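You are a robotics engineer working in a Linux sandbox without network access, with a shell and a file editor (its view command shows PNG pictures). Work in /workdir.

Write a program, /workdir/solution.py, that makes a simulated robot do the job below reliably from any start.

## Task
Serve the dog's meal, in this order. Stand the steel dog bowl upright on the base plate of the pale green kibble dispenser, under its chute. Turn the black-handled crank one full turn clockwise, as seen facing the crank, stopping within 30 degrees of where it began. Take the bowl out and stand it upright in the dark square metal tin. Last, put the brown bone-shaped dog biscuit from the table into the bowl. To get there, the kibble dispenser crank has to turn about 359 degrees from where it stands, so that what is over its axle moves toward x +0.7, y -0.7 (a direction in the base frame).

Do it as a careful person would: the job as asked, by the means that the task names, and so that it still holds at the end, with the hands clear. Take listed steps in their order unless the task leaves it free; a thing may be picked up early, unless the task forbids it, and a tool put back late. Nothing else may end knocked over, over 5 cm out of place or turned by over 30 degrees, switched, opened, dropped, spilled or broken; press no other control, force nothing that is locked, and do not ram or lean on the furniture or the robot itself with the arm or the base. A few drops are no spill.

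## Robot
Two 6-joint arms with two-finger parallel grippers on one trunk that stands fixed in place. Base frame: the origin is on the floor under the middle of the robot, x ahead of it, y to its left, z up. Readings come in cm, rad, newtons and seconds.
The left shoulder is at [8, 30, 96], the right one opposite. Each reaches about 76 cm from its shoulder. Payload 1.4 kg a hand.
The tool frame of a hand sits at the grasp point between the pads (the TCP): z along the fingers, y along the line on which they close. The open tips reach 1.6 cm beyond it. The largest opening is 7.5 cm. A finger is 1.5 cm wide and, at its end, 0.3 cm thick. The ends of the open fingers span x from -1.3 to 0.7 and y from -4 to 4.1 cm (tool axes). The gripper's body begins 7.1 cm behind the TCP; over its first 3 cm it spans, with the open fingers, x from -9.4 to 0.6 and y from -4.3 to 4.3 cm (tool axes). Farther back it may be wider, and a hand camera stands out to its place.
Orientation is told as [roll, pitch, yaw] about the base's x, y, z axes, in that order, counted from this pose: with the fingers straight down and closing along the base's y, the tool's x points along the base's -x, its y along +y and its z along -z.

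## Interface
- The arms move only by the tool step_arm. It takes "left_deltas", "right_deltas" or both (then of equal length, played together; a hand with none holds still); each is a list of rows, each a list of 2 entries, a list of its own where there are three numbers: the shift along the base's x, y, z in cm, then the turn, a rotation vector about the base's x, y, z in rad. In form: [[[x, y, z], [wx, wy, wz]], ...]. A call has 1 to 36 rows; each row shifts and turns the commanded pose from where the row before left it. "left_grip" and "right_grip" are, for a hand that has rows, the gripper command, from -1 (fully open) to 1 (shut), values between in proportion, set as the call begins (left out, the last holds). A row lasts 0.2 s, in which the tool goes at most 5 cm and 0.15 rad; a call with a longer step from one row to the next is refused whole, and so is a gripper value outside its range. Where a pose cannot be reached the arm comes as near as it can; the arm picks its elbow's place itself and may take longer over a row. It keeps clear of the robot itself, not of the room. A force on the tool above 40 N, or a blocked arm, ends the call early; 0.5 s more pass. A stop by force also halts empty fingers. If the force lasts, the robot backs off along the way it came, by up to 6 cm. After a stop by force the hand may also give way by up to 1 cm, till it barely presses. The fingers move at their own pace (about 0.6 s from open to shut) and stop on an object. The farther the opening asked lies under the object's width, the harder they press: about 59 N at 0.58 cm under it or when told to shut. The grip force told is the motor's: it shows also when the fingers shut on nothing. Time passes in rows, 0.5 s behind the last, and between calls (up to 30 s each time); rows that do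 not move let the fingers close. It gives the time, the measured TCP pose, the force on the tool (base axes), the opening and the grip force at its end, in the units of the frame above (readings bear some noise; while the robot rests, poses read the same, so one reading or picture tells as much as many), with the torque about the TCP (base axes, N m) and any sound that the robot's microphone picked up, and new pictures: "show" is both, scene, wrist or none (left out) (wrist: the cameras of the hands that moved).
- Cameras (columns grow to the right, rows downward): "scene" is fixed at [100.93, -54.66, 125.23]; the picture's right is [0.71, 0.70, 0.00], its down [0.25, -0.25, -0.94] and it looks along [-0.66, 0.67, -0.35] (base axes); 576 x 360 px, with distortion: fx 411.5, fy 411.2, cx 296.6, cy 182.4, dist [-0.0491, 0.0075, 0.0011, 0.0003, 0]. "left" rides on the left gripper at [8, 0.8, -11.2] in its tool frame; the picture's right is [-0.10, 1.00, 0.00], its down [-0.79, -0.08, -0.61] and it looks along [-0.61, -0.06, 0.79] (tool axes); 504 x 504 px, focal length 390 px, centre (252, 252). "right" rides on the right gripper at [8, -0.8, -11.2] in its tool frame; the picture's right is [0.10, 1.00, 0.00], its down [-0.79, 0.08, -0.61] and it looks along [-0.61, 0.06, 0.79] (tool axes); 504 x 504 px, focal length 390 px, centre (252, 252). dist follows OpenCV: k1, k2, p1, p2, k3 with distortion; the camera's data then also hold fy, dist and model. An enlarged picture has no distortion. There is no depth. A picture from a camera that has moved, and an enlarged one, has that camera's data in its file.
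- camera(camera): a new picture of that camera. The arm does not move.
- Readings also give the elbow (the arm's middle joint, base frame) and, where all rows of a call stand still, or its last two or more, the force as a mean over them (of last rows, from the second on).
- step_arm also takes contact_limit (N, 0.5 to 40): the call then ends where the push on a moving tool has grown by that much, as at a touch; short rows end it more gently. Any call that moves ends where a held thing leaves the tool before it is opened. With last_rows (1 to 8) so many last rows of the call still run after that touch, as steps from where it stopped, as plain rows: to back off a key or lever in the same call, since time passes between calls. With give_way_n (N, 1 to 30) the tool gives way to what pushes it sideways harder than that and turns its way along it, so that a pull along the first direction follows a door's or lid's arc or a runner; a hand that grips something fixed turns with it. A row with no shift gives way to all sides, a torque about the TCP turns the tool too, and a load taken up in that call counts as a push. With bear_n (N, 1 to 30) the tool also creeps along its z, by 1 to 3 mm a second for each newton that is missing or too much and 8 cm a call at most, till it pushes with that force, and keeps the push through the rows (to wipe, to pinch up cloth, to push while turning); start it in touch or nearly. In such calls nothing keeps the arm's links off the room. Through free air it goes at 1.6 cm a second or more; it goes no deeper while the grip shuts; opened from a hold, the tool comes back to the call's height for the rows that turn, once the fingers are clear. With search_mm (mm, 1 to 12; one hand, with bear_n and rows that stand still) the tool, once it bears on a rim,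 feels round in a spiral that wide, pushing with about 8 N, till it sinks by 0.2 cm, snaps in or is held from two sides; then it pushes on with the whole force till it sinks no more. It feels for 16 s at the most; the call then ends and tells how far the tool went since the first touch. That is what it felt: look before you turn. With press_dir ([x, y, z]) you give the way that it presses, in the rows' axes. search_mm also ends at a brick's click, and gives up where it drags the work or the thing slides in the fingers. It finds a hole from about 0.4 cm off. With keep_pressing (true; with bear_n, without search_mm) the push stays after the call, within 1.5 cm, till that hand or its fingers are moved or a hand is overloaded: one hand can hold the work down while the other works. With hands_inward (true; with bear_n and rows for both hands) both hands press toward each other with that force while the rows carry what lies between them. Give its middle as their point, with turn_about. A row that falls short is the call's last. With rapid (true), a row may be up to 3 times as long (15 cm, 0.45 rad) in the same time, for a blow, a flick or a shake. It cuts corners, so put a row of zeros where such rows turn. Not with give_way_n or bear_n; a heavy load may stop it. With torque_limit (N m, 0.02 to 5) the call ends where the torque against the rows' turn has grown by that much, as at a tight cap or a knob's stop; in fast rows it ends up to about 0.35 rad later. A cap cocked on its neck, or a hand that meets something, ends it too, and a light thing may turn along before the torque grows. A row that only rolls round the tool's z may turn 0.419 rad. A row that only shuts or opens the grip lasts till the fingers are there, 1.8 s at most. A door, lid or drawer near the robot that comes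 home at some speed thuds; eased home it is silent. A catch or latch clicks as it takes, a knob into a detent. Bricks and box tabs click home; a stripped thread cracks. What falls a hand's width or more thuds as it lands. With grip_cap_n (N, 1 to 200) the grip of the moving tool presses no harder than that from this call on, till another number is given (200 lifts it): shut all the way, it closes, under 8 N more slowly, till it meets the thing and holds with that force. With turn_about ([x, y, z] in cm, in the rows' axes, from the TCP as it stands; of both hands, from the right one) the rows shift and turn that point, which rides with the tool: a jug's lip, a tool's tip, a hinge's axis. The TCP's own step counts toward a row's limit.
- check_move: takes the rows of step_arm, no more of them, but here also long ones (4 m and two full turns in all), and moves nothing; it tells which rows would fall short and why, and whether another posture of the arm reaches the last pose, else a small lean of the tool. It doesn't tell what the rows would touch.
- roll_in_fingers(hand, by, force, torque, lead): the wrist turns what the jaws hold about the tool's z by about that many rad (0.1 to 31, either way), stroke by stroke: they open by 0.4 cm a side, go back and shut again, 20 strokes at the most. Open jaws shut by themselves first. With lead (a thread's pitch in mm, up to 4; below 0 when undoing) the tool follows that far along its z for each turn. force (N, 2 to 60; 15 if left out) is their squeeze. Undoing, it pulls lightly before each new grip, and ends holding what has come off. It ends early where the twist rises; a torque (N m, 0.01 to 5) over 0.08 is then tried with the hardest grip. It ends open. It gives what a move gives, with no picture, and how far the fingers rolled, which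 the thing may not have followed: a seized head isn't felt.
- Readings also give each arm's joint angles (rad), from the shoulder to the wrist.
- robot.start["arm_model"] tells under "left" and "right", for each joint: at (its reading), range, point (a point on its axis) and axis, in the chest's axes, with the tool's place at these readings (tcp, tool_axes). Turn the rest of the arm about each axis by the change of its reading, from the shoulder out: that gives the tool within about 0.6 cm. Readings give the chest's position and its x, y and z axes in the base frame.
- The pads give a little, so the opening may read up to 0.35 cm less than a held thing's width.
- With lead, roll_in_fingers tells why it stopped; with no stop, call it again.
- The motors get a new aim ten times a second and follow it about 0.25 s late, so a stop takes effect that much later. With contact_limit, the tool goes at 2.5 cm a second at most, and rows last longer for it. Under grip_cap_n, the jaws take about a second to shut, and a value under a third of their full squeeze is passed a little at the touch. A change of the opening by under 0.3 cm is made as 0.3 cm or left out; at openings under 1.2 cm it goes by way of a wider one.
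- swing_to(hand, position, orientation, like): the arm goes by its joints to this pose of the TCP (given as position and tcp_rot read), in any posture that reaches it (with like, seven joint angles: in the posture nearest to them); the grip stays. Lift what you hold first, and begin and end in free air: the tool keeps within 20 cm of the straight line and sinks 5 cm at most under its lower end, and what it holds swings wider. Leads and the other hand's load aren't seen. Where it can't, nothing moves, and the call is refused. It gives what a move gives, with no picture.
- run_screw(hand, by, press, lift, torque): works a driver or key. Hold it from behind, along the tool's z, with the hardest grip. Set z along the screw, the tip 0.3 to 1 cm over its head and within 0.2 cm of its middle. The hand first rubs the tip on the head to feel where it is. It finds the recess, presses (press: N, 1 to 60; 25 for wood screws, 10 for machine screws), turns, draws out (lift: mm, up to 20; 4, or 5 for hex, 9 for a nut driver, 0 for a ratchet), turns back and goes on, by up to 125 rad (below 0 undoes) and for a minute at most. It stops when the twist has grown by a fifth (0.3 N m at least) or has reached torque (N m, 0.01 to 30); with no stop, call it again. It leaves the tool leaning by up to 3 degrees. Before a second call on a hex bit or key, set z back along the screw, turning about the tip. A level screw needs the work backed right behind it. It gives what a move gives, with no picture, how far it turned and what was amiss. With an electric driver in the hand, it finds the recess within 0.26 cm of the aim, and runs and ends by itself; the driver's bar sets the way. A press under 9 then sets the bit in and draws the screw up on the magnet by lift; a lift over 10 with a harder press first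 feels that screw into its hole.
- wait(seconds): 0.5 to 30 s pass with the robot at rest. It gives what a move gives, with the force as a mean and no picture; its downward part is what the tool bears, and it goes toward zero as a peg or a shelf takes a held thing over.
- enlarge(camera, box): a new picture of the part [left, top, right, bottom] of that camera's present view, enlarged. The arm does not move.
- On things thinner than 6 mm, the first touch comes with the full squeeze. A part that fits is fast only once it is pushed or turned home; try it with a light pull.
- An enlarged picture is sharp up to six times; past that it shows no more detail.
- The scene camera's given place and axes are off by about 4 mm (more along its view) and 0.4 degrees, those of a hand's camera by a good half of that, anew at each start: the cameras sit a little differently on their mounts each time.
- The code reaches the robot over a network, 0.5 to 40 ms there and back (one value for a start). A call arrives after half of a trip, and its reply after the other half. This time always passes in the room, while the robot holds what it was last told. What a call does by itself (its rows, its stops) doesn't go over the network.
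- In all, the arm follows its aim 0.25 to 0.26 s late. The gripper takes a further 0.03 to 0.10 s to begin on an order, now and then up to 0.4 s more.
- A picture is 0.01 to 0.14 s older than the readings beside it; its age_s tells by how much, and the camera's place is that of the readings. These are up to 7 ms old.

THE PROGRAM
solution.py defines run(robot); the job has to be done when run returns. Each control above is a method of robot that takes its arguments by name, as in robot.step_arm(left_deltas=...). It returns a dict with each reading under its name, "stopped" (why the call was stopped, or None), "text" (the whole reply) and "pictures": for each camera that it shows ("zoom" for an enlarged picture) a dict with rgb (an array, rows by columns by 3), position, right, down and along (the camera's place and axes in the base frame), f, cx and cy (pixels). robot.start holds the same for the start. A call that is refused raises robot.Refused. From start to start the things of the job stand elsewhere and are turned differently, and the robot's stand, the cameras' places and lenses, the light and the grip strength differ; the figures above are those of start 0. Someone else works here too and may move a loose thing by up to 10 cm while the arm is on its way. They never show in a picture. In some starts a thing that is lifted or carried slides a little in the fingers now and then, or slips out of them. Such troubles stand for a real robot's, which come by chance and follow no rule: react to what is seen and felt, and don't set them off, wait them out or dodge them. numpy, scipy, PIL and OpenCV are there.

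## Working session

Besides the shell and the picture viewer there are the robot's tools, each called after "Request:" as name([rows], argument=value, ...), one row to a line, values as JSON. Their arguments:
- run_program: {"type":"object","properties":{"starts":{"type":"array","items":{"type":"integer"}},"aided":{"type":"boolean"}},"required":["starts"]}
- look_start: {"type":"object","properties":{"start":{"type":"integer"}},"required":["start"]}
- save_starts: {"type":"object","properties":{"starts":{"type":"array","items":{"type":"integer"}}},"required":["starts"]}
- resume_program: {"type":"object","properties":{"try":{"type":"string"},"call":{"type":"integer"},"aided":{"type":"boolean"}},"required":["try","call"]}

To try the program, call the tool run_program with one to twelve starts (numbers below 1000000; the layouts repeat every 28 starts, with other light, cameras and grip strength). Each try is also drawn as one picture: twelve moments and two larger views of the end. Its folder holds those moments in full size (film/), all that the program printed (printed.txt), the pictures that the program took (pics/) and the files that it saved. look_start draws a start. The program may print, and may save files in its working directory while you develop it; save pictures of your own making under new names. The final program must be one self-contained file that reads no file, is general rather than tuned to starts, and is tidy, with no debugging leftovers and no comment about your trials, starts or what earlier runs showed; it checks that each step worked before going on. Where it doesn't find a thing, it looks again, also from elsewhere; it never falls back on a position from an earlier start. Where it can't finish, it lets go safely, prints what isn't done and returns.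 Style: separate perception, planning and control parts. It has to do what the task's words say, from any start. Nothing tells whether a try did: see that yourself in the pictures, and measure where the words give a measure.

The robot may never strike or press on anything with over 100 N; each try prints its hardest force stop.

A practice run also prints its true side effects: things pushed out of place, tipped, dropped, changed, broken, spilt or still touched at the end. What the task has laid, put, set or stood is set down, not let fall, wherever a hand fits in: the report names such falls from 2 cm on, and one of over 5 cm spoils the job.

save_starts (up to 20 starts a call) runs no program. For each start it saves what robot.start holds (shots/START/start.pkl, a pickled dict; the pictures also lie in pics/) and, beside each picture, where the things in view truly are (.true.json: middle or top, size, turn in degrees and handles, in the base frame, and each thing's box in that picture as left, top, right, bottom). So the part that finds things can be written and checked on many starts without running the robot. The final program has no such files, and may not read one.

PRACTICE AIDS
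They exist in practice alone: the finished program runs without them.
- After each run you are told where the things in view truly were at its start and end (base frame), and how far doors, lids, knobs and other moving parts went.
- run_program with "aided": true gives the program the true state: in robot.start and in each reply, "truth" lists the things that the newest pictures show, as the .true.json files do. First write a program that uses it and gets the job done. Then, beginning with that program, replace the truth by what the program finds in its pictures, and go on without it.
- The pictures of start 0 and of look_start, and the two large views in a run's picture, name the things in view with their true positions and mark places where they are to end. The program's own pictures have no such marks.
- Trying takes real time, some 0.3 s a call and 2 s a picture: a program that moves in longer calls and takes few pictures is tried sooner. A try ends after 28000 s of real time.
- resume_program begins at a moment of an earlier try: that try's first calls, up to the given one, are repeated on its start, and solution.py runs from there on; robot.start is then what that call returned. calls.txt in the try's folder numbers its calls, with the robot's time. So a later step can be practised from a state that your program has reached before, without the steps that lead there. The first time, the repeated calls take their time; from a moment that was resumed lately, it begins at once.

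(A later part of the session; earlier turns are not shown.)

```bash
cd /workdir; ls; wc -l src/*.py; cat src/p1_geometry.py
```

```text
__pycache__
dev
pics
runs
shots
solution.py
src
start0
  311 src/p1_geometry.py
  300 src/p2_perception.py
  356 src/p2b_world.py
  294 src/p3_planning.py
  157 src/p4_control.py
  381 src/p5_job.py
 1799 total
"""Serve the dog's meal: bowl under the chute, one turn of the crank, bowl into the tin, biscuit into the bowl.

Parts: geometry and models, perception, planning, control, and the job itself.
Lengths are in cm and angles in rad. A pose is a 4 x 4 matrix in the base frame; most helpers take stacks of them.
"""
import copy
import itertools
from collections import defaultdict, namedtuple

import cv2
import numpy as np
from scipy.spatial.distance import cdist
from scipy.spatial.transform import Rotation

# ======================================================================================================================
# Geometry and models
# ======================================================================================================================

X, Y, Z = 0, 1, 2
SIDES = ("left", "right")
deg = np.radians


def other_side(side):
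    return SIDES[1 - SIDES.index(side)]


def nearer_side(pose):
    return SIDES[int(pose[Y, 3] < 0)]


def unit(v):
    return v / np.maximum(np.linalg.norm(v, axis=-1, keepdims=True), 1e-9)


def wrap(angle, period=2 * np.pi):
    return (angle + period / 2) % period - period / 2


def shift(x=0.0, y=0.0, z=0.0):
    offset = np.stack(np.broadcast_arrays(x, y, z), -1)
    pose = np.tile(np.eye(4), offset.shape[:-1] + (1, 1))
    pose[..., :3, 3] = offset
    return pose


def turn(axis, angle):
    i, j = (axis + 1) % 3, (axis + 2) % 3
    pose = np.tile(np.eye(4), np.shape(angle) + (1, 1))
    pose[..., i, i] = pose[..., j, j] = np.cos(angle)
    pose[..., j, i], pose[..., i, j] = np.sin(angle), -np.sin(angle)
    return pose


def make_pose(axes, position):
    """The pose at a position whose rotation is nearest to the given matrix."""
    u, _, vt = np.linalg.svd(axes)
    pose = shift(*position)
    pose[:3, :3] = u @ vt
    return pose


def nudged(pose, step):
    """The pose shifted by step[:3] and turned about its own origin by the rotation vector step[3:], in base axes."""
    step = np.asarray(step, float)
    rotation = Rotation.from_rotvec(step[..., 3:].reshape(-1, 3)).as_matrix().reshape(step.shape[:-1] + (3, 3))
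    out = shift(*np.moveaxis(place(pose) + step[..., :3], -1, 0))
    out[..., :3, :3] = rotation @ pose[..., :3, :3]
    return out


def difference(a, b):
    """The step for which nudged(a, step) is b."""
    return np.r_[b[:3, 3] - a[:3, 3], Rotation.from_matrix(b[:3, :3] @ a[:3, :3].T).as_rotvec()]


def apply(pose, points):
    return np.asarray(points, float) @ np.swapaxes(pose[..., :3, :3], -1, -2) + pose[..., None, :3, 3]


def inverse(pose):
    return np.linalg.inv(pose)


def place(pose):
    return pose[..., :3, 3]


def heading(pose):
    return np.arctan2(pose[..., 1, 0], pose[..., 0, 0])


def tilt(pose):
    return np.arccos(np.clip(pose[..., 2, 2], -1, 1))


def apart(a, b):
    """The distance between two poses, seen from above."""
    return np.linalg.norm(place(a)[..., :2] - place(b)[..., :2], axis=-1)


def combinations(*values):
    """Every combination of the given values, as one flat array for each argument."""
    return [grid.ravel() for grid in np.meshgrid(*values, indexing="ij")]


def circle(radius, z, middle=(0.0, 0.0), corners=20):
    angle = np.linspace(0, 2 * np.pi, corners, endpoint=False)
    return np.c_[middle[0] + radius * np.cos(angle), middle[1] + radius * np.sin(angle), np.full(corners, float(z))]


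def rectangle(half_x, half_y, z, middle=(0.0, 0.0), rounding=0.0):
    points = []
    for quarter, (sx, sy) in enumerate([(1, 1), (-1, 1), (-1, -1), (1, -1)]):
        for angle in np.linspace(0, np.pi / 2, 4 if rounding else 1) + quarter * np.pi / 2:
            points.append((middle[0] + sx * (half_x - rounding) + rounding * np.cos(angle),
                           middle[1] + sy * (half_y - rounding) + rounding * np.sin(angle), z))
    return np.array(points, float)


def edge_samples(starts, ends, inside, spacing=0.6):
    """Points along line pieces, each as three rows: the point, a point just further on, and a point on the inner side."""
    counts = np.maximum(1, np.round(np.linalg.norm(ends - starts, axis=1) / spacing)).astype(int)
    piece = np.repeat(np.arange(len(starts)), counts)
    share = (np.arange(counts.sum()) - (np.cumsum(counts) - counts)[piece] + 0.5) / counts[piece]
    along = (ends - starts)[piece]
    points = starts[piece] + along * share[:, None]
    return np.stack([points, points + 0.05 * unit(along), np.broadcast_to(inside, points.shape)], 1)


class Solid:
    """A convex solid between a bottom and a top polygon with equally many corners."""

    def __init__(self, bottom, top):
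        self.bottom, self.top = bottom, top
        self.middle = (bottom.mean(0) + top.mean(0)) / 2
        up = np.cross(bottom[1] - bottom[0], bottom[2] - bottom[1])
        normals = np.vstack([np.cross(np.roll(bottom, -1, 0) - bottom, top - bottom), up, up])
        on_face = np.vstack([bottom, bottom[0], top[0]])
        self.normals = unit(normals * np.sign(((on_face - self.middle) * normals).sum(1))[:, None])
        self.offsets = (self.normals * on_face).sum(1)

    def moved(self, pose):
        return Solid(apply(pose, self.bottom), apply(pose, self.top))

    def distance(self, points):
        return (points @ self.normals.T - self.offsets).max(-1)

    def hides(self, eye, points):
        """Whether the solid lies between the eye (or each of a stack of eyes) and each point."""
        sight = points - eye[..., None, :]
        slope = sight @ self.normals.T
        share = (self.offsets - eye @ self.normals.T)[..., None, :] / np.where(np.abs(slope) < 1e-9, 1e-9, slope)
        enters, leaves = np.where(slope < 0, share, -np.inf).max(-1), np.where(slope >= 0, share, np.inf).min(-1)
        return (enters < leaves) & (enters > 0) & (enters < 1 - 0.5 / np.linalg.norm(sight, axis=-1))

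    def outline(self, eye):
        faces = self.normals @ eye > self.offsets
        sides = faces[:-2]
        low, high, upright = sides != faces[-2], sides != faces[-1], sides != np.roll(sides, 1)
        starts = np.vstack([self.bottom[low], self.top[high], self.bottom[upright]])
        ends = np.vstack([np.roll(self.bottom, -1, 0)[low], np.roll(self.top, -1, 0)[high], self.top[upright]])
        return edge_samples(starts, ends, self.middle)

    def rim(self):
        return edge_samples(self.top, np.roll(self.top, -1, 0), self.top.mean(0))


def block(half_x, half_y, low, high, middle=(0.0, 0.0), rounding=0.0):
    return Solid(rectangle(half_x, half_y, low, middle, rounding), rectangle(half_x, half_y, high, middle, rounding))


def cone(low_radius, high_radius, low, high, middle=(0.0, 0.0), corners=20):
    return Solid(circle(low_radius, low, middle, corners), circle(high_radius, high, middle, corners))


# Every thing has its origin in the middle of its foot, z up.
TABLE_HEIGHT = 75.0
CRUISE_FLOOR = TABLE_HEIGHT + 3.0  # free moves keep their margin above this, for low things not yet seen
ROOM_HALF_WIDTH = 56.0  # the arms stay this near the middle line, clear of chairs and the worktop
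BEAM = block(13.0, 43.5, 79.0, 85.5, (2.5, 0.0))  # carries the robot's arms
BEAM_GUARD = block(14.5, 45.0, 77.5, 87.0, (2.5, 0.0))  # the robot keeps its hands out of this

BOWL_RADIUS, BOWL_FOOT_RADIUS, BOWL_HEIGHT = 7.5, 6.2, 5.45
BOWL, NEAR_BOWL = (cone(BOWL_FOOT_RADIUS, BOWL_RADIUS, 0, BOWL_HEIGHT, corners=count) for count in (64, 128))
BOWL_FLOOR = cone(6.03, 6.03, 0, 0.12, corners=48)
BOWL_WALLS = [Solid(rectangle(0.1, 1.7, 0, (BOWL_FOOT_RADIUS, 0)), rectangle(0.1, 2.0, BOWL_HEIGHT, (BOWL_RADIUS, 0)))
              .moved(turn(Z, k * np.pi / 6)) for k in range(12)]

TIN_HALF, TIN_HEIGHT, TIN_FLOOR = 10.0, 3.9, 0.4
TIN = block(TIN_HALF, TIN_HALF, 0, TIN_HEIGHT, rounding=1.5)
TIN_WALLS = [block(TIN_HALF, 0.2, 0, TIN_HEIGHT, (0, TIN_HALF - 0.2)).moved(turn(Z, k * np.pi / 2)) for k in range(4)]

BISCUIT_HEIGHT = 1.1
BISCUIT = block(2.8, 1.3, 0, BISCUIT_HEIGHT)  # x along the bone

# The dispenser's y axis runs from the crank to the column; x points to the right of someone who faces the crank.
PLATE_HEIGHT = 1.2
PLATE = block(11.87, 11.87, 0.15, 1.0)
DISPENSER = [PLATE, block(3.36, 3.16, 1.0, 25.7, (0, 8.45)), cone(4.4, 4.4, 18.9, 26.4, (0, 1.95)),
             cone(1.8, 1.8, 16.6, 19.4, corners=12)]  # plate, column, housing, chute
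HOPPER = [cone(3.3, 7.5, 26.4, 33.0, (0, 1.95), 12), cone(7.5, 7.5, 33.0, 47.0, (0, 1.95), 12)]
TOWER_POINTS = np.vstack([*(rectangle(1.6, 1.6, z, (0, 8.45)) for z in range(4, 25, 4)), circle(2.8, 21, (0, 1.95), 6),
                          circle(2.8, 24.5, (0, 1.95), 6)])  # inside the column and the housing
PLATE_POINTS = np.vstack([block(9.5, 9.5, 0, 1).rim()[::6, 0], rectangle(4, 4, 1)])
UNSEEN_DISPENSER = block(30.0, 60.0, TABLE_HEIGHT, TABLE_HEIGHT + 47.0, (68.0, 0.0))  # where it may be until it is found
CRANK_RADIUS, CRANK_AXLE = 4.0, shift(0, -3.5, 23.2)
HANDLE_LENGTH, HANDLE_RADIUS = 4.7, 1.2
HANDLE = cone(HANDLE_RADIUS, HANDLE_RADIUS, 2.2, HANDLE_LENGTH - 0.15, corners=16).moved(turn(X, np.pi / 2))
CRANK = [block(3.3, 1.2, -0.5, 2.3, (2, 0)).moved(turn(X, np.pi / 2)),
         cone(1.3, 1.3, 0, HANDLE_LENGTH, (CRANK_RADIUS, 0), 8).moved(turn(X, np.pi / 2))]  # round the axle, at three o'clock

# A place for the bowl: on which thing and where, how far to give way to the fingers, and how near is near enough.
Seat = namedtuple("Seat", "thing offset inset tolerance")
UNDER_CHUTE = Seat("dispenser", shift(0, -3.2, PLATE_HEIGHT), 0.0, 1.5)
IN_TIN = Seat("tin", shift(z=TIN_FLOOR), 0.8, 4.0)


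def handle_root(angle):
    """Where the handle leaves the crank, in the dispenser's frame; the angle runs clockwise from three o'clock."""
    return CRANK_AXLE @ shift(CRANK_RADIUS * np.cos(angle), 0, -CRANK_RADIUS * np.sin(angle))


STRAIGHT_DOWN = turn(Y, np.pi)
HOME_REACH, HOME_HEIGHT = 40.0, 86.0
FULL_OPENING = 7.5
FINGERTIP = 1.6


def finger_solids(opening):
    """Hulls of both fingers in the tool frame."""
    return [Solid(rectangle(5.05, 1.75, -7.1, (-4.35, sign * (opening / 2 + 1.75))),
                  rectangle(1.0, 0.15, FINGERTIP, (-0.3, sign * (opening / 2 + 0.15)))) for sign in (-1, 1)]


def hand_balls(opening, camera):
    """Rows of (x, y, z, radius) in the tool frame that fill the fingers, the gripper's body and the camera."""
    balls = [(x, y, -8.6, 1.7) for x in (-8, -4.4, -1) for y in (-3, 0, 3)]
    balls += [(-4.4, 0, -12, 3.1), (-4.4, 0, -16.6, 3.1), (3, 0, -12, 0.8), (*(camera + (0.6, 0, -0.8)), 1.9)]
    for x, z, radius in [(0.2, 1.2, 0.4), (-0.8, 1.2, 0.4), (0.1, -0.6, 0.55), (-2, -0.6, 0.5), (-0.3, -2.6, 0.9),
                         (-3.2, -2.6, 0.7), (-0.9, -5.2, 1.5), (-4.5, -5.2, 1.1), (-8, -6.4, 1.0)]:
        balls += [(x, sign * (opening / 2 + radius), z, radius) for sign in (-1, 1)]
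    return np.array(balls, float)


class Kinematics:
    """Closed-form kinematics of one arm. Joints: swing, shoulder, elbow, wrist pitch, wrist yaw, roll."""

    def __init__(self, start, side):
        model = start["arm_model"][side]
        chest = make_pose(np.transpose(start["chest axes"]), start["chest position"])
        moving = [i for i, axis in enumerate(model["axis"]) if np.any(axis)]
        point = apply(chest, np.array(model["point"])[moving])
        axis = unit(np.array(model["axis"])[moving]) @ chest[:3, :3].T
        tool = chest @ make_pose(np.transpose(model["tool_axes"]), model["tcp"])
        self.base, self.mounting = np.r_[point[0, :2], point[1, 2]], np.eye(4)
        self.shoulder = np.linalg.norm(point[1] - self.base)
        self.upper_arm, self.forearm = np.linalg.norm(point[2] - point[1]), np.linalg.norm(point[3] - point[2])
        self.wrist_link = np.linalg.norm(np.cross(point[4] - point[3], axis[4]))
        wrist = point[4] + axis[4] * ((point[5] - point[4]) @ axis[4])
        self.wrist_in_tool = apply(inverse(tool), [wrist])[0]
        mirror = np.sign(axis[0, 2])
        travel = (np.array(model["range"])[moving] - np.array(model["at"])[moving, None])
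        self.home = self.joints(shift(HOME_REACH, self.base[1], HOME_HEIGHT) @ STRAIGHT_DOWN)
        self.limits = np.sort(self.joints(tool)[:, None] + travel * np.array([[mirror], [1], [1], [1], [mirror], [mirror]]))

    def corrected(self, mounting, offsets):
        """The same arm with its base moved by the mounting and its joints' stops by the offsets."""
        arm = copy.copy(self)
        arm.mounting, arm.limits = mounting, self.limits + offsets[:, None]
        return arm

    def frames(self, joints):
        """Frames at the elbow, the wrist's pitch joint, its yaw joint, and the tool."""
        swing, shoulder, bend, pitch, yaw, roll = np.moveaxis(joints, -1, 0)
        elbow = self.mounting @ shift(*self.base) @ turn(Z, swing) @ shift(self.shoulder) @ turn(Y, shoulder) \
            @ shift(z=self.upper_arm)
        pitch_joint = elbow @ turn(Y, bend) @ shift(z=self.forearm)
        yaw_joint = pitch_joint @ turn(Y, pitch) @ shift(z=self.wrist_link)
        return elbow, pitch_joint, yaw_joint, yaw_joint @ turn(X, yaw) @ turn(Z, roll) @ shift(*-self.wrist_in_tool)

    def tool(self, joints):
        return self.frames(joints)[-1]

    def joints(self, tool):
        """Joint angles for a tool pose; out of reach, the elbow comes out straight."""
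        tool = inverse(self.mounting) @ tool
        wrist = apply(tool, [self.wrist_in_tool])[..., 0, :] - self.base
        swing = np.arctan2(wrist[..., 1], wrist[..., 0])
        local = turn(Z, -swing) @ tool
        lean = np.arctan2(local[..., 0, 2], local[..., 2, 2]) % (2 * np.pi)
        out = np.hypot(wrist[..., 0], wrist[..., 1]) - self.shoulder - self.wrist_link * np.sin(lean)
        up = wrist[..., 2] - self.wrist_link * np.cos(lean)
        a, b = self.upper_arm, self.forearm
        bend = np.arccos(np.clip((out ** 2 + up ** 2 - a ** 2 - b ** 2) / (2 * a * b), -1, 1))
        shoulder = np.arctan2(out, up) - np.arctan2(b * np.sin(bend), a + b * np.cos(bend))
        yaw, roll = -np.arcsin(np.clip(local[..., 1, 2], -1, 1)), np.arctan2(local[..., 1, 0], local[..., 1, 1])
        return np.stack([swing, shoulder, bend, lean - shoulder - bend, yaw, roll], -1)

    def leeway(self, joints):
        """The least angle left to a joint's stop or to a nearly straight elbow."""
        to_stops = np.minimum(joints - self.limits[:, 0], self.limits[:, 1] - joints).min(-1)
        return np.minimum(to_stops, joints[..., 2] - 0.25)

    def balls(self, joints, hand):
        """Middles and radii of balls that fill the arm from the elbow on, with the given balls of its hand."""
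        elbow, pitch_joint, yaw_joint, tool = self.frames(joints)
        links = [place(elbow) + share * (place(pitch_joint) - place(elbow)) for share in (0, 0.25, 0.5, 0.75, 1)]
        middles = np.concatenate([np.stack(links, -2), apply(yaw_joint, [(-6.5, 0, 0)]), apply(tool, hand[:, :3])], -2)
        return middles, np.r_[6.5, 6.0, 5.0, 4.2, 4.5, 4.2, hand[:, 3]]
```

```bash
cd /workdir; cat src/p2_perception.py
```

```text
# ======================================================================================================================
# Perception
# ======================================================================================================================

WORK_AREA = ((12.0, 92.0), (-45.0, 52.0))  # x and y bounds of the part of the table that is searched


def sample(image, pixels):
    """Image values at an array of (column, row) places; zero outside the image."""
    where = np.clip(pixels, -10, 10000).astype(np.float32)
    return cv2.remap(image, where.reshape(len(where), -1, 2), None, cv2.INTER_LINEAR).reshape(where.shape[:-1])


def camera_pose(picture):
    return make_pose(np.transpose([picture["right"], picture["down"], picture["along"]]), picture["position"])


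class Lens:
    """A pinhole camera's picture geometry, with a mask of the pixels that the robot itself leaves free."""

    def __init__(self, picture):
        self.focal, self.centre = picture["f"], np.array([picture["cx"], picture["cy"]]) - 0.5
        self.free = np.zeros(picture["rgb"].shape[:2], np.float32)
        self.free[2:-2, 2:-2] = 1

    def project(self, camera, points):
        local = apply(inverse(camera), points)
        return np.where(local[..., 2:] > 1, local[..., :2] / np.maximum(local[..., 2:], 1) * self.focal + self.centre, -999)

    def cover_hand(self, mount, opening):
        for finger in finger_solids(opening) + [block(5, 6, -9, -6.7, (-4.4, 0))]:
            corners = self.project(mount, np.vstack([finger.bottom, finger.top]))
            hull = cv2.convexHull(corners.astype(np.int32))
            cv2.fillConvexPoly(self.free, hull, 0)
            cv2.polylines(self.free, [hull], True, 0, 10)

    def cover_balls(self, camera, middles, radii):
        depths = apply(inverse(camera), middles)[:, 2]
        for pixel, radius, depth in zip(self.project(camera, middles), radii, depths):
            if depth > 8:
                cv2.circle(self.free, (int(pixel[0]), int(pixel[1])), int(self.focal * (radius + 1) / depth), 0, -1)


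class View(Lens):
    """One picture. Its redness (a log colour ratio, so blind to shade) tells wood from steel, green paint and the tin."""
    ROUGHNESS = 0.09

    def __init__(self, picture, source):
        super().__init__(picture)
        self.source, self.read_pose = source, camera_pose(picture)
        self.rgb = np.ascontiguousarray(picture["rgb"])
        if "dist" in picture:
            given = np.array([[self.focal, 0, picture["cx"]], [0, picture["fy"], picture["cy"]], [0, 0, 1]])
            square = np.array([[self.focal, 0, picture["cx"]], [0, self.focal, picture["cy"]], [0, 0, 1]])
            self.rgb = cv2.undistort(self.rgb, given, np.array(picture["dist"], float), None, square)
        log = np.log(cv2.GaussianBlur(self.rgb.astype(np.float32), (0, 0), 0.7) + 8)
        self.redness = log[..., 0] - 0.7 * log[..., 1] - 0.3 * log[..., 2]
        self.brightness = log.mean(2)
        greenness = log[..., 1] - (log[..., 0] + log[..., 2]) / 2
        self.green = ((greenness > 0.055) & (self.redness < 0) | (self.rgb.min(2) > 215)).astype(np.float32)  # or glare

    def edges(self, camera, samples, reach):
        """For each contour sample the best edge within reach grains across it: place, normal, strength, is it in view.

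        A grain is a pixel, or close up the size of the models' own roughness; the normals are scaled to measure grains.
        """
        pixel, further, inner = np.moveaxis(self.project(camera, samples), 1, 0)
        grain = np.maximum(1, self.ROUGHNESS * self.focal / np.linalg.norm(samples[:, 0] - place(camera), axis=1))[:, None]
        along = unit(further - pixel) * grain
        normal = np.c_[along[:, 1], -along[:, 0]]
        normal *= np.sign(((pixel - inner) * normal).sum(1))[:, None]
        offsets = np.arange(-reach - 2.0, reach + 3)
        line = pixel[:, None] + offsets[:, None] * normal[:, None]
        free = sample(self.free, line) > 0.99
        steps = []
        for image in (self.redness, self.brightness):
            profile = np.mean([sample(image, line + k * along[:, None]) for k in (-1.5, 0, 1.5)], 0)
            steps.append(profile[:, 2:] - profile[:, :-2])
        strength = edge_strength(*steps) * (free[:, 2:] & free[:, :-2])
        best = 1 + np.argmax(strength[:, 1:-1] * np.exp(-0.5 * (offsets[2:-2] / reach) ** 2), 1)
        rows = np.arange(len(samples))
        before, peak, after = (strength[rows, best + k] for k in (-1, 0, 1))
        fraction = np.clip(0.5 * (before - after) / np.minimum(before - 2 * peak + after, -1e-6), -0.5, 0.5)
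        in_view = free[:, reach + 2]
        clean = in_view & (peak >= before) & (peak >= after) & free[rows, best - 1] & free[rows, best + 3]
        return pixel + (offsets[best + 1] + fraction)[:, None] * normal, normal / grain ** 2, peak * clean, in_view

    def from_above(self, camera, height, cell):
        """Redness, brightness and free mask on a level plane over the work area, and the plane's grid of points."""
        xs, ys = (np.arange(low, high, cell) for low, high in WORK_AREA)
        grid = np.stack([*np.meshgrid(xs, ys), np.full((len(ys), len(xs)), height)], -1)
        pixels = self.project(camera, grid)
        return sample(self.redness, pixels), sample(self.brightness, pixels), sample(self.free, pixels) > 0.99, grid


def edge_strength(redness_step, brightness_step):
    """How much a step outward looks like a thing's border: mostly by getting redder, else by any change of brightness."""
    return np.maximum(redness_step - 0.02, 0) / 0.06 + np.abs(brightness_step) / 0.4


def peaks(score, count, spacing):
    """Row and column of the highest local maxima."""
    score, found = score.copy(), []
    for _ in range(count):
        row, column = np.unravel_index(np.argmax(score), score.shape)
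        found.append((row, column))
        score[max(0, row - spacing):row + spacing + 1, max(0, column - spacing):column + spacing + 1] = -np.inf
    return found


def search_rim(view, camera, solid, foot_height, headings, slack, count=2):
    """Standing poses at which the solid's top edge fits the picture best, to within slack."""
    cell, rim = 0.25, solid.rim()[::2]
    redness, brightness, free, grid = view.from_above(camera, foot_height + solid.top[0, 2], cell)
    free = cv2.erode(free.astype(np.uint8), np.ones((7, 7), np.uint8))
    slopes = [[cv2.Sobel(cv2.GaussianBlur(image, (0, 0), 0.8), -1, *order) * 0.35 for order in ((1, 0), (0, 1))]
              for image in (redness, brightness)]
    window = cv2.getStructuringElement(cv2.MORPH_ELLIPSE, (2 * int(slack / cell) + 1,) * 2)
    margin, responses = 36, []
    for angle in np.arange(16) * np.pi / 8:
        across = edge_strength(*(dx * np.cos(angle) + dy * np.sin(angle) for dx, dy in slopes))
        along = edge_strength(*(np.abs(dy * np.cos(angle) - dx * np.sin(angle)) for dx, dy in slopes))
        response = (np.tanh(np.maximum(across - along, 0) / 1.5) * free).astype(np.float32)
        responses.append(np.pad(cv2.GaussianBlur(cv2.dilate(response, window), (0, 0), 1.0)[::2, ::2], margin))
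    rows, columns = grid[::2, ::2].shape[:2]
    scores = np.zeros((len(headings), rows, columns), np.float32)
    for score, angle in zip(scores, headings):
        for point, further, _ in apply(turn(Z, angle), rim):
            outward = np.arctan2(point[0] - further[0], further[1] - point[1])
            column, row = np.round(point[:2] / (2 * cell)).astype(int) + margin
            score += responses[int(np.round(outward * 8 / np.pi)) % 16][row:row + rows, column:column + columns]
    return [shift(*grid[2 * row, 2 * column, :2], foot_height) @ turn(Z, headings[np.argmax(scores[:, row, column])])
            for row, column in peaks(scores.max(0), count, 8)]


def search_paint(view, camera, count):
    """Poses at which the dispenser would cover the most green and have the least round its plate."""
    inside, around = np.vstack([TOWER_POINTS, PLATE_POINTS]), block(14, 14, -1, 0).rim()[::9, 0]
    paint = cv2.blur((2 * view.green - 1) * view.free, (5, 5))

    def scored(poses):
        score = np.concatenate([sample(paint, view.project(camera, apply(some, inside))).sum(1)
                                - sample(paint, view.project(camera, apply(some, around))).sum(1)
                                for some in np.array_split(poses, len(poses) // 10000 + 1)])
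        return poses[np.argsort(-score)]

    x, y, angle = combinations(*(np.arange(low, high, 2.5) for low, high in WORK_AREA), deg(np.arange(0, 360, 15)))
    poses, found = scored(shift(x, y, TABLE_HEIGHT) @ turn(Z, angle)), []
    x, y, angle = combinations(*[np.linspace(-2.4, 2.4, 7)] * 2, deg(np.linspace(-12, 12, 7)))
    for _ in range(count):
        found.append(scored(poses[0] @ shift(x, y) @ turn(Z, angle))[0])
        poses = poses[(apart(poses, poses[0]) > 6) | (np.abs(wrap(heading(poses) - heading(poses[0]))) > deg(35))]
    return found


def bone_template(angle, cell):
    """Masks of a bone lying at an angle and of the ground round it, each summing to one."""
    span = np.arange(-4.2, 4.21, cell)
    x, y = np.meshgrid(span, span)
    length, width = np.abs(x * np.cos(angle) + y * np.sin(angle)), np.abs(y * np.cos(angle) - x * np.sin(angle))
    outside = np.minimum(np.hypot(length - 2.05, width - 0.55) - 0.75, np.maximum(length - 2.05, width - 0.65))
    masks = [outside < 0, (outside > 0.35) & (outside < 1.2)]
    return [(mask / mask.sum()).astype(np.float32) for mask in masks]


def search_bone(view, camera, foot_height, allowed):
    """The pose at which a biscuit fits the picture best among the allowed points, and how well, from 0 to 1."""
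    cell, half = 0.15, 38
    redness, _, free, grid = view.from_above(camera, foot_height + 0.6 * BISCUIT_HEIGHT, cell)
    woody = (free & (redness > 0.17)).astype(np.float32)
    usual = np.median(redness[woody > 0]) if woody.sum() > 5000 else 0.3
    nearby = [cv2.blur(image, (81, 81)) for image in (woody * np.minimum(redness, usual + 0.1), woody)]
    excess = woody * np.clip(redness - (nearby[0] + 0.1 * usual) / (nearby[1] + 0.1), -0.05, 0.25)
    blobs = cv2.blur(excess, (17, 17)) - cv2.blur(excess, (61, 61))
    excess, free = np.pad(excess, half), np.pad(free, half).astype(np.float32)
    best = (None, 0.0)
    for row, column in peaks(blobs, 12, 20):
        if not allowed(grid[row, column]):
            continue
        crop, seen = (image[row:row + 2 * half + 1, column:column + 2 * half + 1] for image in (excess, free))
        for angle in deg(np.arange(0, 180, 6)):
            masks = bone_template(angle, cell)
            means, squares, shown = ([cv2.matchTemplate(image, mask, cv2.TM_CCORR) for mask in masks]
                                     for image in (crop, crop ** 2, seen))
            spread = np.maximum(sum(squares) - means[0] ** 2 - means[1] ** 2, 0) / 2
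            step = (means[0] - means[1]) / 2
            score = step / np.sqrt(step ** 2 + spread + 0.02 ** 2) * (shown[0] > 0.95) * (shown[1] > 0.6)
            offset = (np.array(peaks(score, 1, 0)[0][::-1]) - len(score) // 2) * cell
            if score.max() > best[1]:
                best = (shift(*(grid[row, column, :2] + offset), foot_height) @ turn(Z, angle), float(score.max()))
    return best


class Fit:
    """A model fitted to a picture's edges by robust least squares, from a first guess and a Gaussian prior.

    scene(x) gives the camera's and the model's pose; contour(camera, pose) the samples to look for, in the model's frame.
    """

    def __init__(self, view, scene, contour, guess, mean, covariance, reaches):
        self.x, self.covariance, self.seen, self.matched = guess.copy(), covariance, 0, 0
        information = np.linalg.inv(covariance)
        for reach in reaches:
            camera, pose = scene(self.x)
            samples = contour(camera, pose)
            if len(samples) < 10:
                self.matched = 0
                break
            found, normal, strength, in_view = view.edges(camera, apply(pose, samples), reach)
            use = strength > 0.4
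            points, found, normal, weight = samples[use, 0], found[use], normal[use], np.tanh(strength[use] / 2)

            def misfit(x):
                camera, pose = scene(x)
                return ((view.project(camera, apply(pose, points)) - found) * normal).sum(-1)

            scale = max(1.0, reach / 3)
            error = misfit(self.x)
            jacobian = (misfit(self.x + 1e-5 * np.eye(len(guess))) - error).T / 1e-5
            step = np.zeros(len(guess))
            for _ in range(6):
                weighted = jacobian.T * weight / (scale ** 2 + (error + jacobian @ step) ** 2) / 3
                self.covariance = np.linalg.inv(information + weighted @ jacobian)
                step = self.covariance @ (information @ (mean - self.x) - weighted @ error)
            self.x += step
            self.seen, self.matched = in_view.sum(), (np.abs(misfit(self.x)) < 1.3).sum()
        self.camera, self.pose = scene(self.x)
        self.surprise = (self.x - mean) @ information @ (self.x - mean)

    def holds(self, least, share=0.65):
        return self.matched >= max(least, share * self.seen) and self.surprise < 45


class Calibration:
    """What is believed about the errors of the arms and the scene camera, and about the dispenser that reveals them.

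    Each arm has steady joint offsets, which leave the tool's place nearly true in its home pose; a small error of its
    mounting, counted from that place; and some play at the tool that is forgotten as the tool moves on.
    """
    SLOTS = {"left": slice(0, 18), "right": slice(18, 36), "scene": slice(36, 42), "dispenser": slice(42, 45)}
    JOINT_SPREAD = deg([0.6, 1.0, 0.8, 3.0, 2.0, 3.0])
    MOUNTING_SPREAD = np.r_[0.25, 0.25, 0.25, deg([0.45, 0.8, 0.1])]
    PLAY_SPREAD = np.r_[[0.18] * 3, [deg(0.3)] * 3]
    SCENE_SPREAD = np.r_[[0.7] * 3, [deg(0.5)] * 3]

    def __init__(self, kinematics):
        self.kinematics, self.last_seen_from = kinematics, {}
        arm = np.r_[self.JOINT_SPREAD, self.MOUNTING_SPREAD, self.PLAY_SPREAD]
        self.covariance = np.diag(np.r_[arm, arm, self.SCENE_SPREAD, 30, 30, 2] ** 2)
        self.x = np.zeros(len(self.covariance))

    def mounting(self, side, errors):
        arm = self.kinematics[side]
        displaced = place(arm.tool(arm.home + errors[..., :6]))
        return nudged(shift(*place(arm.tool(arm.home))), errors[..., 6:12]) @ shift(*np.moveaxis(-displaced, -1, 0))

    def true_tool(self, side, read, x=None):
        errors, arm = (self.x if x is None else x)[..., self.SLOTS[side]], self.kinematics[side]
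        return nudged(self.mounting(side, errors) @ arm.tool(arm.joints(read) + errors[..., :6]), errors[..., 12:])

    def read_joints(self, side, tool):
        """The joint angles that the motors read when the tool truly has this pose."""
        errors = self.x[self.SLOTS[side]]
        return self.kinematics[side].joints(inverse(self.mounting(side, errors)) @ nudged(tool, -errors[12:])) - errors[:6]

    def true_arm(self, side):
        """The arm's kinematics with the errors put in."""
        errors = self.x[self.SLOTS[side]]
        return self.kinematics[side].corrected(self.mounting(side, errors), errors[:6])

    def dispenser(self, x=None):
        px, py, angle = np.moveaxis((self.x if x is None else x)[..., self.SLOTS["dispenser"]], -1, 0)
        return shift(px, py, TABLE_HEIGHT) @ turn(Z, angle)

    def doubt(self, side):
        """How far off the arm's wrist angle may still be."""
        pitch = self.SLOTS[side].start + np.arange(1, 4)
        return np.sqrt(self.covariance[np.ix_(pitch, pitch)].sum())

    def forget_play(self, side, read):
        moved = difference(self.last_seen_from.get(side, read), read)
        kept = np.exp(-(np.linalg.norm(moved[:3]) + 20 * np.linalg.norm(moved[3:]) + 1) / 20)
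        play = self.SLOTS[side].start + np.arange(12, 18)
        self.x[play] *= kept
        self.covariance[play] *= kept
        self.covariance[:, play] *= kept
        self.covariance[play, play] += (1 - kept ** 2) * self.PLAY_SPREAD ** 2
        self.last_seen_from[side] = read

    def loosen_dispenser(self, distance):
        """Allow for the dispenser having moved by about that much."""
        added = np.zeros(len(self.x))
        added[self.SLOTS["dispenser"]] = distance, distance, distance / 15
        self.covariance = self.covariance + np.diag(added ** 2)

    def take(self, fit):
        size = len(self.x)
        self.x, self.covariance = fit.x[:size].copy(), fit.covariance[:size, :size].copy()
```

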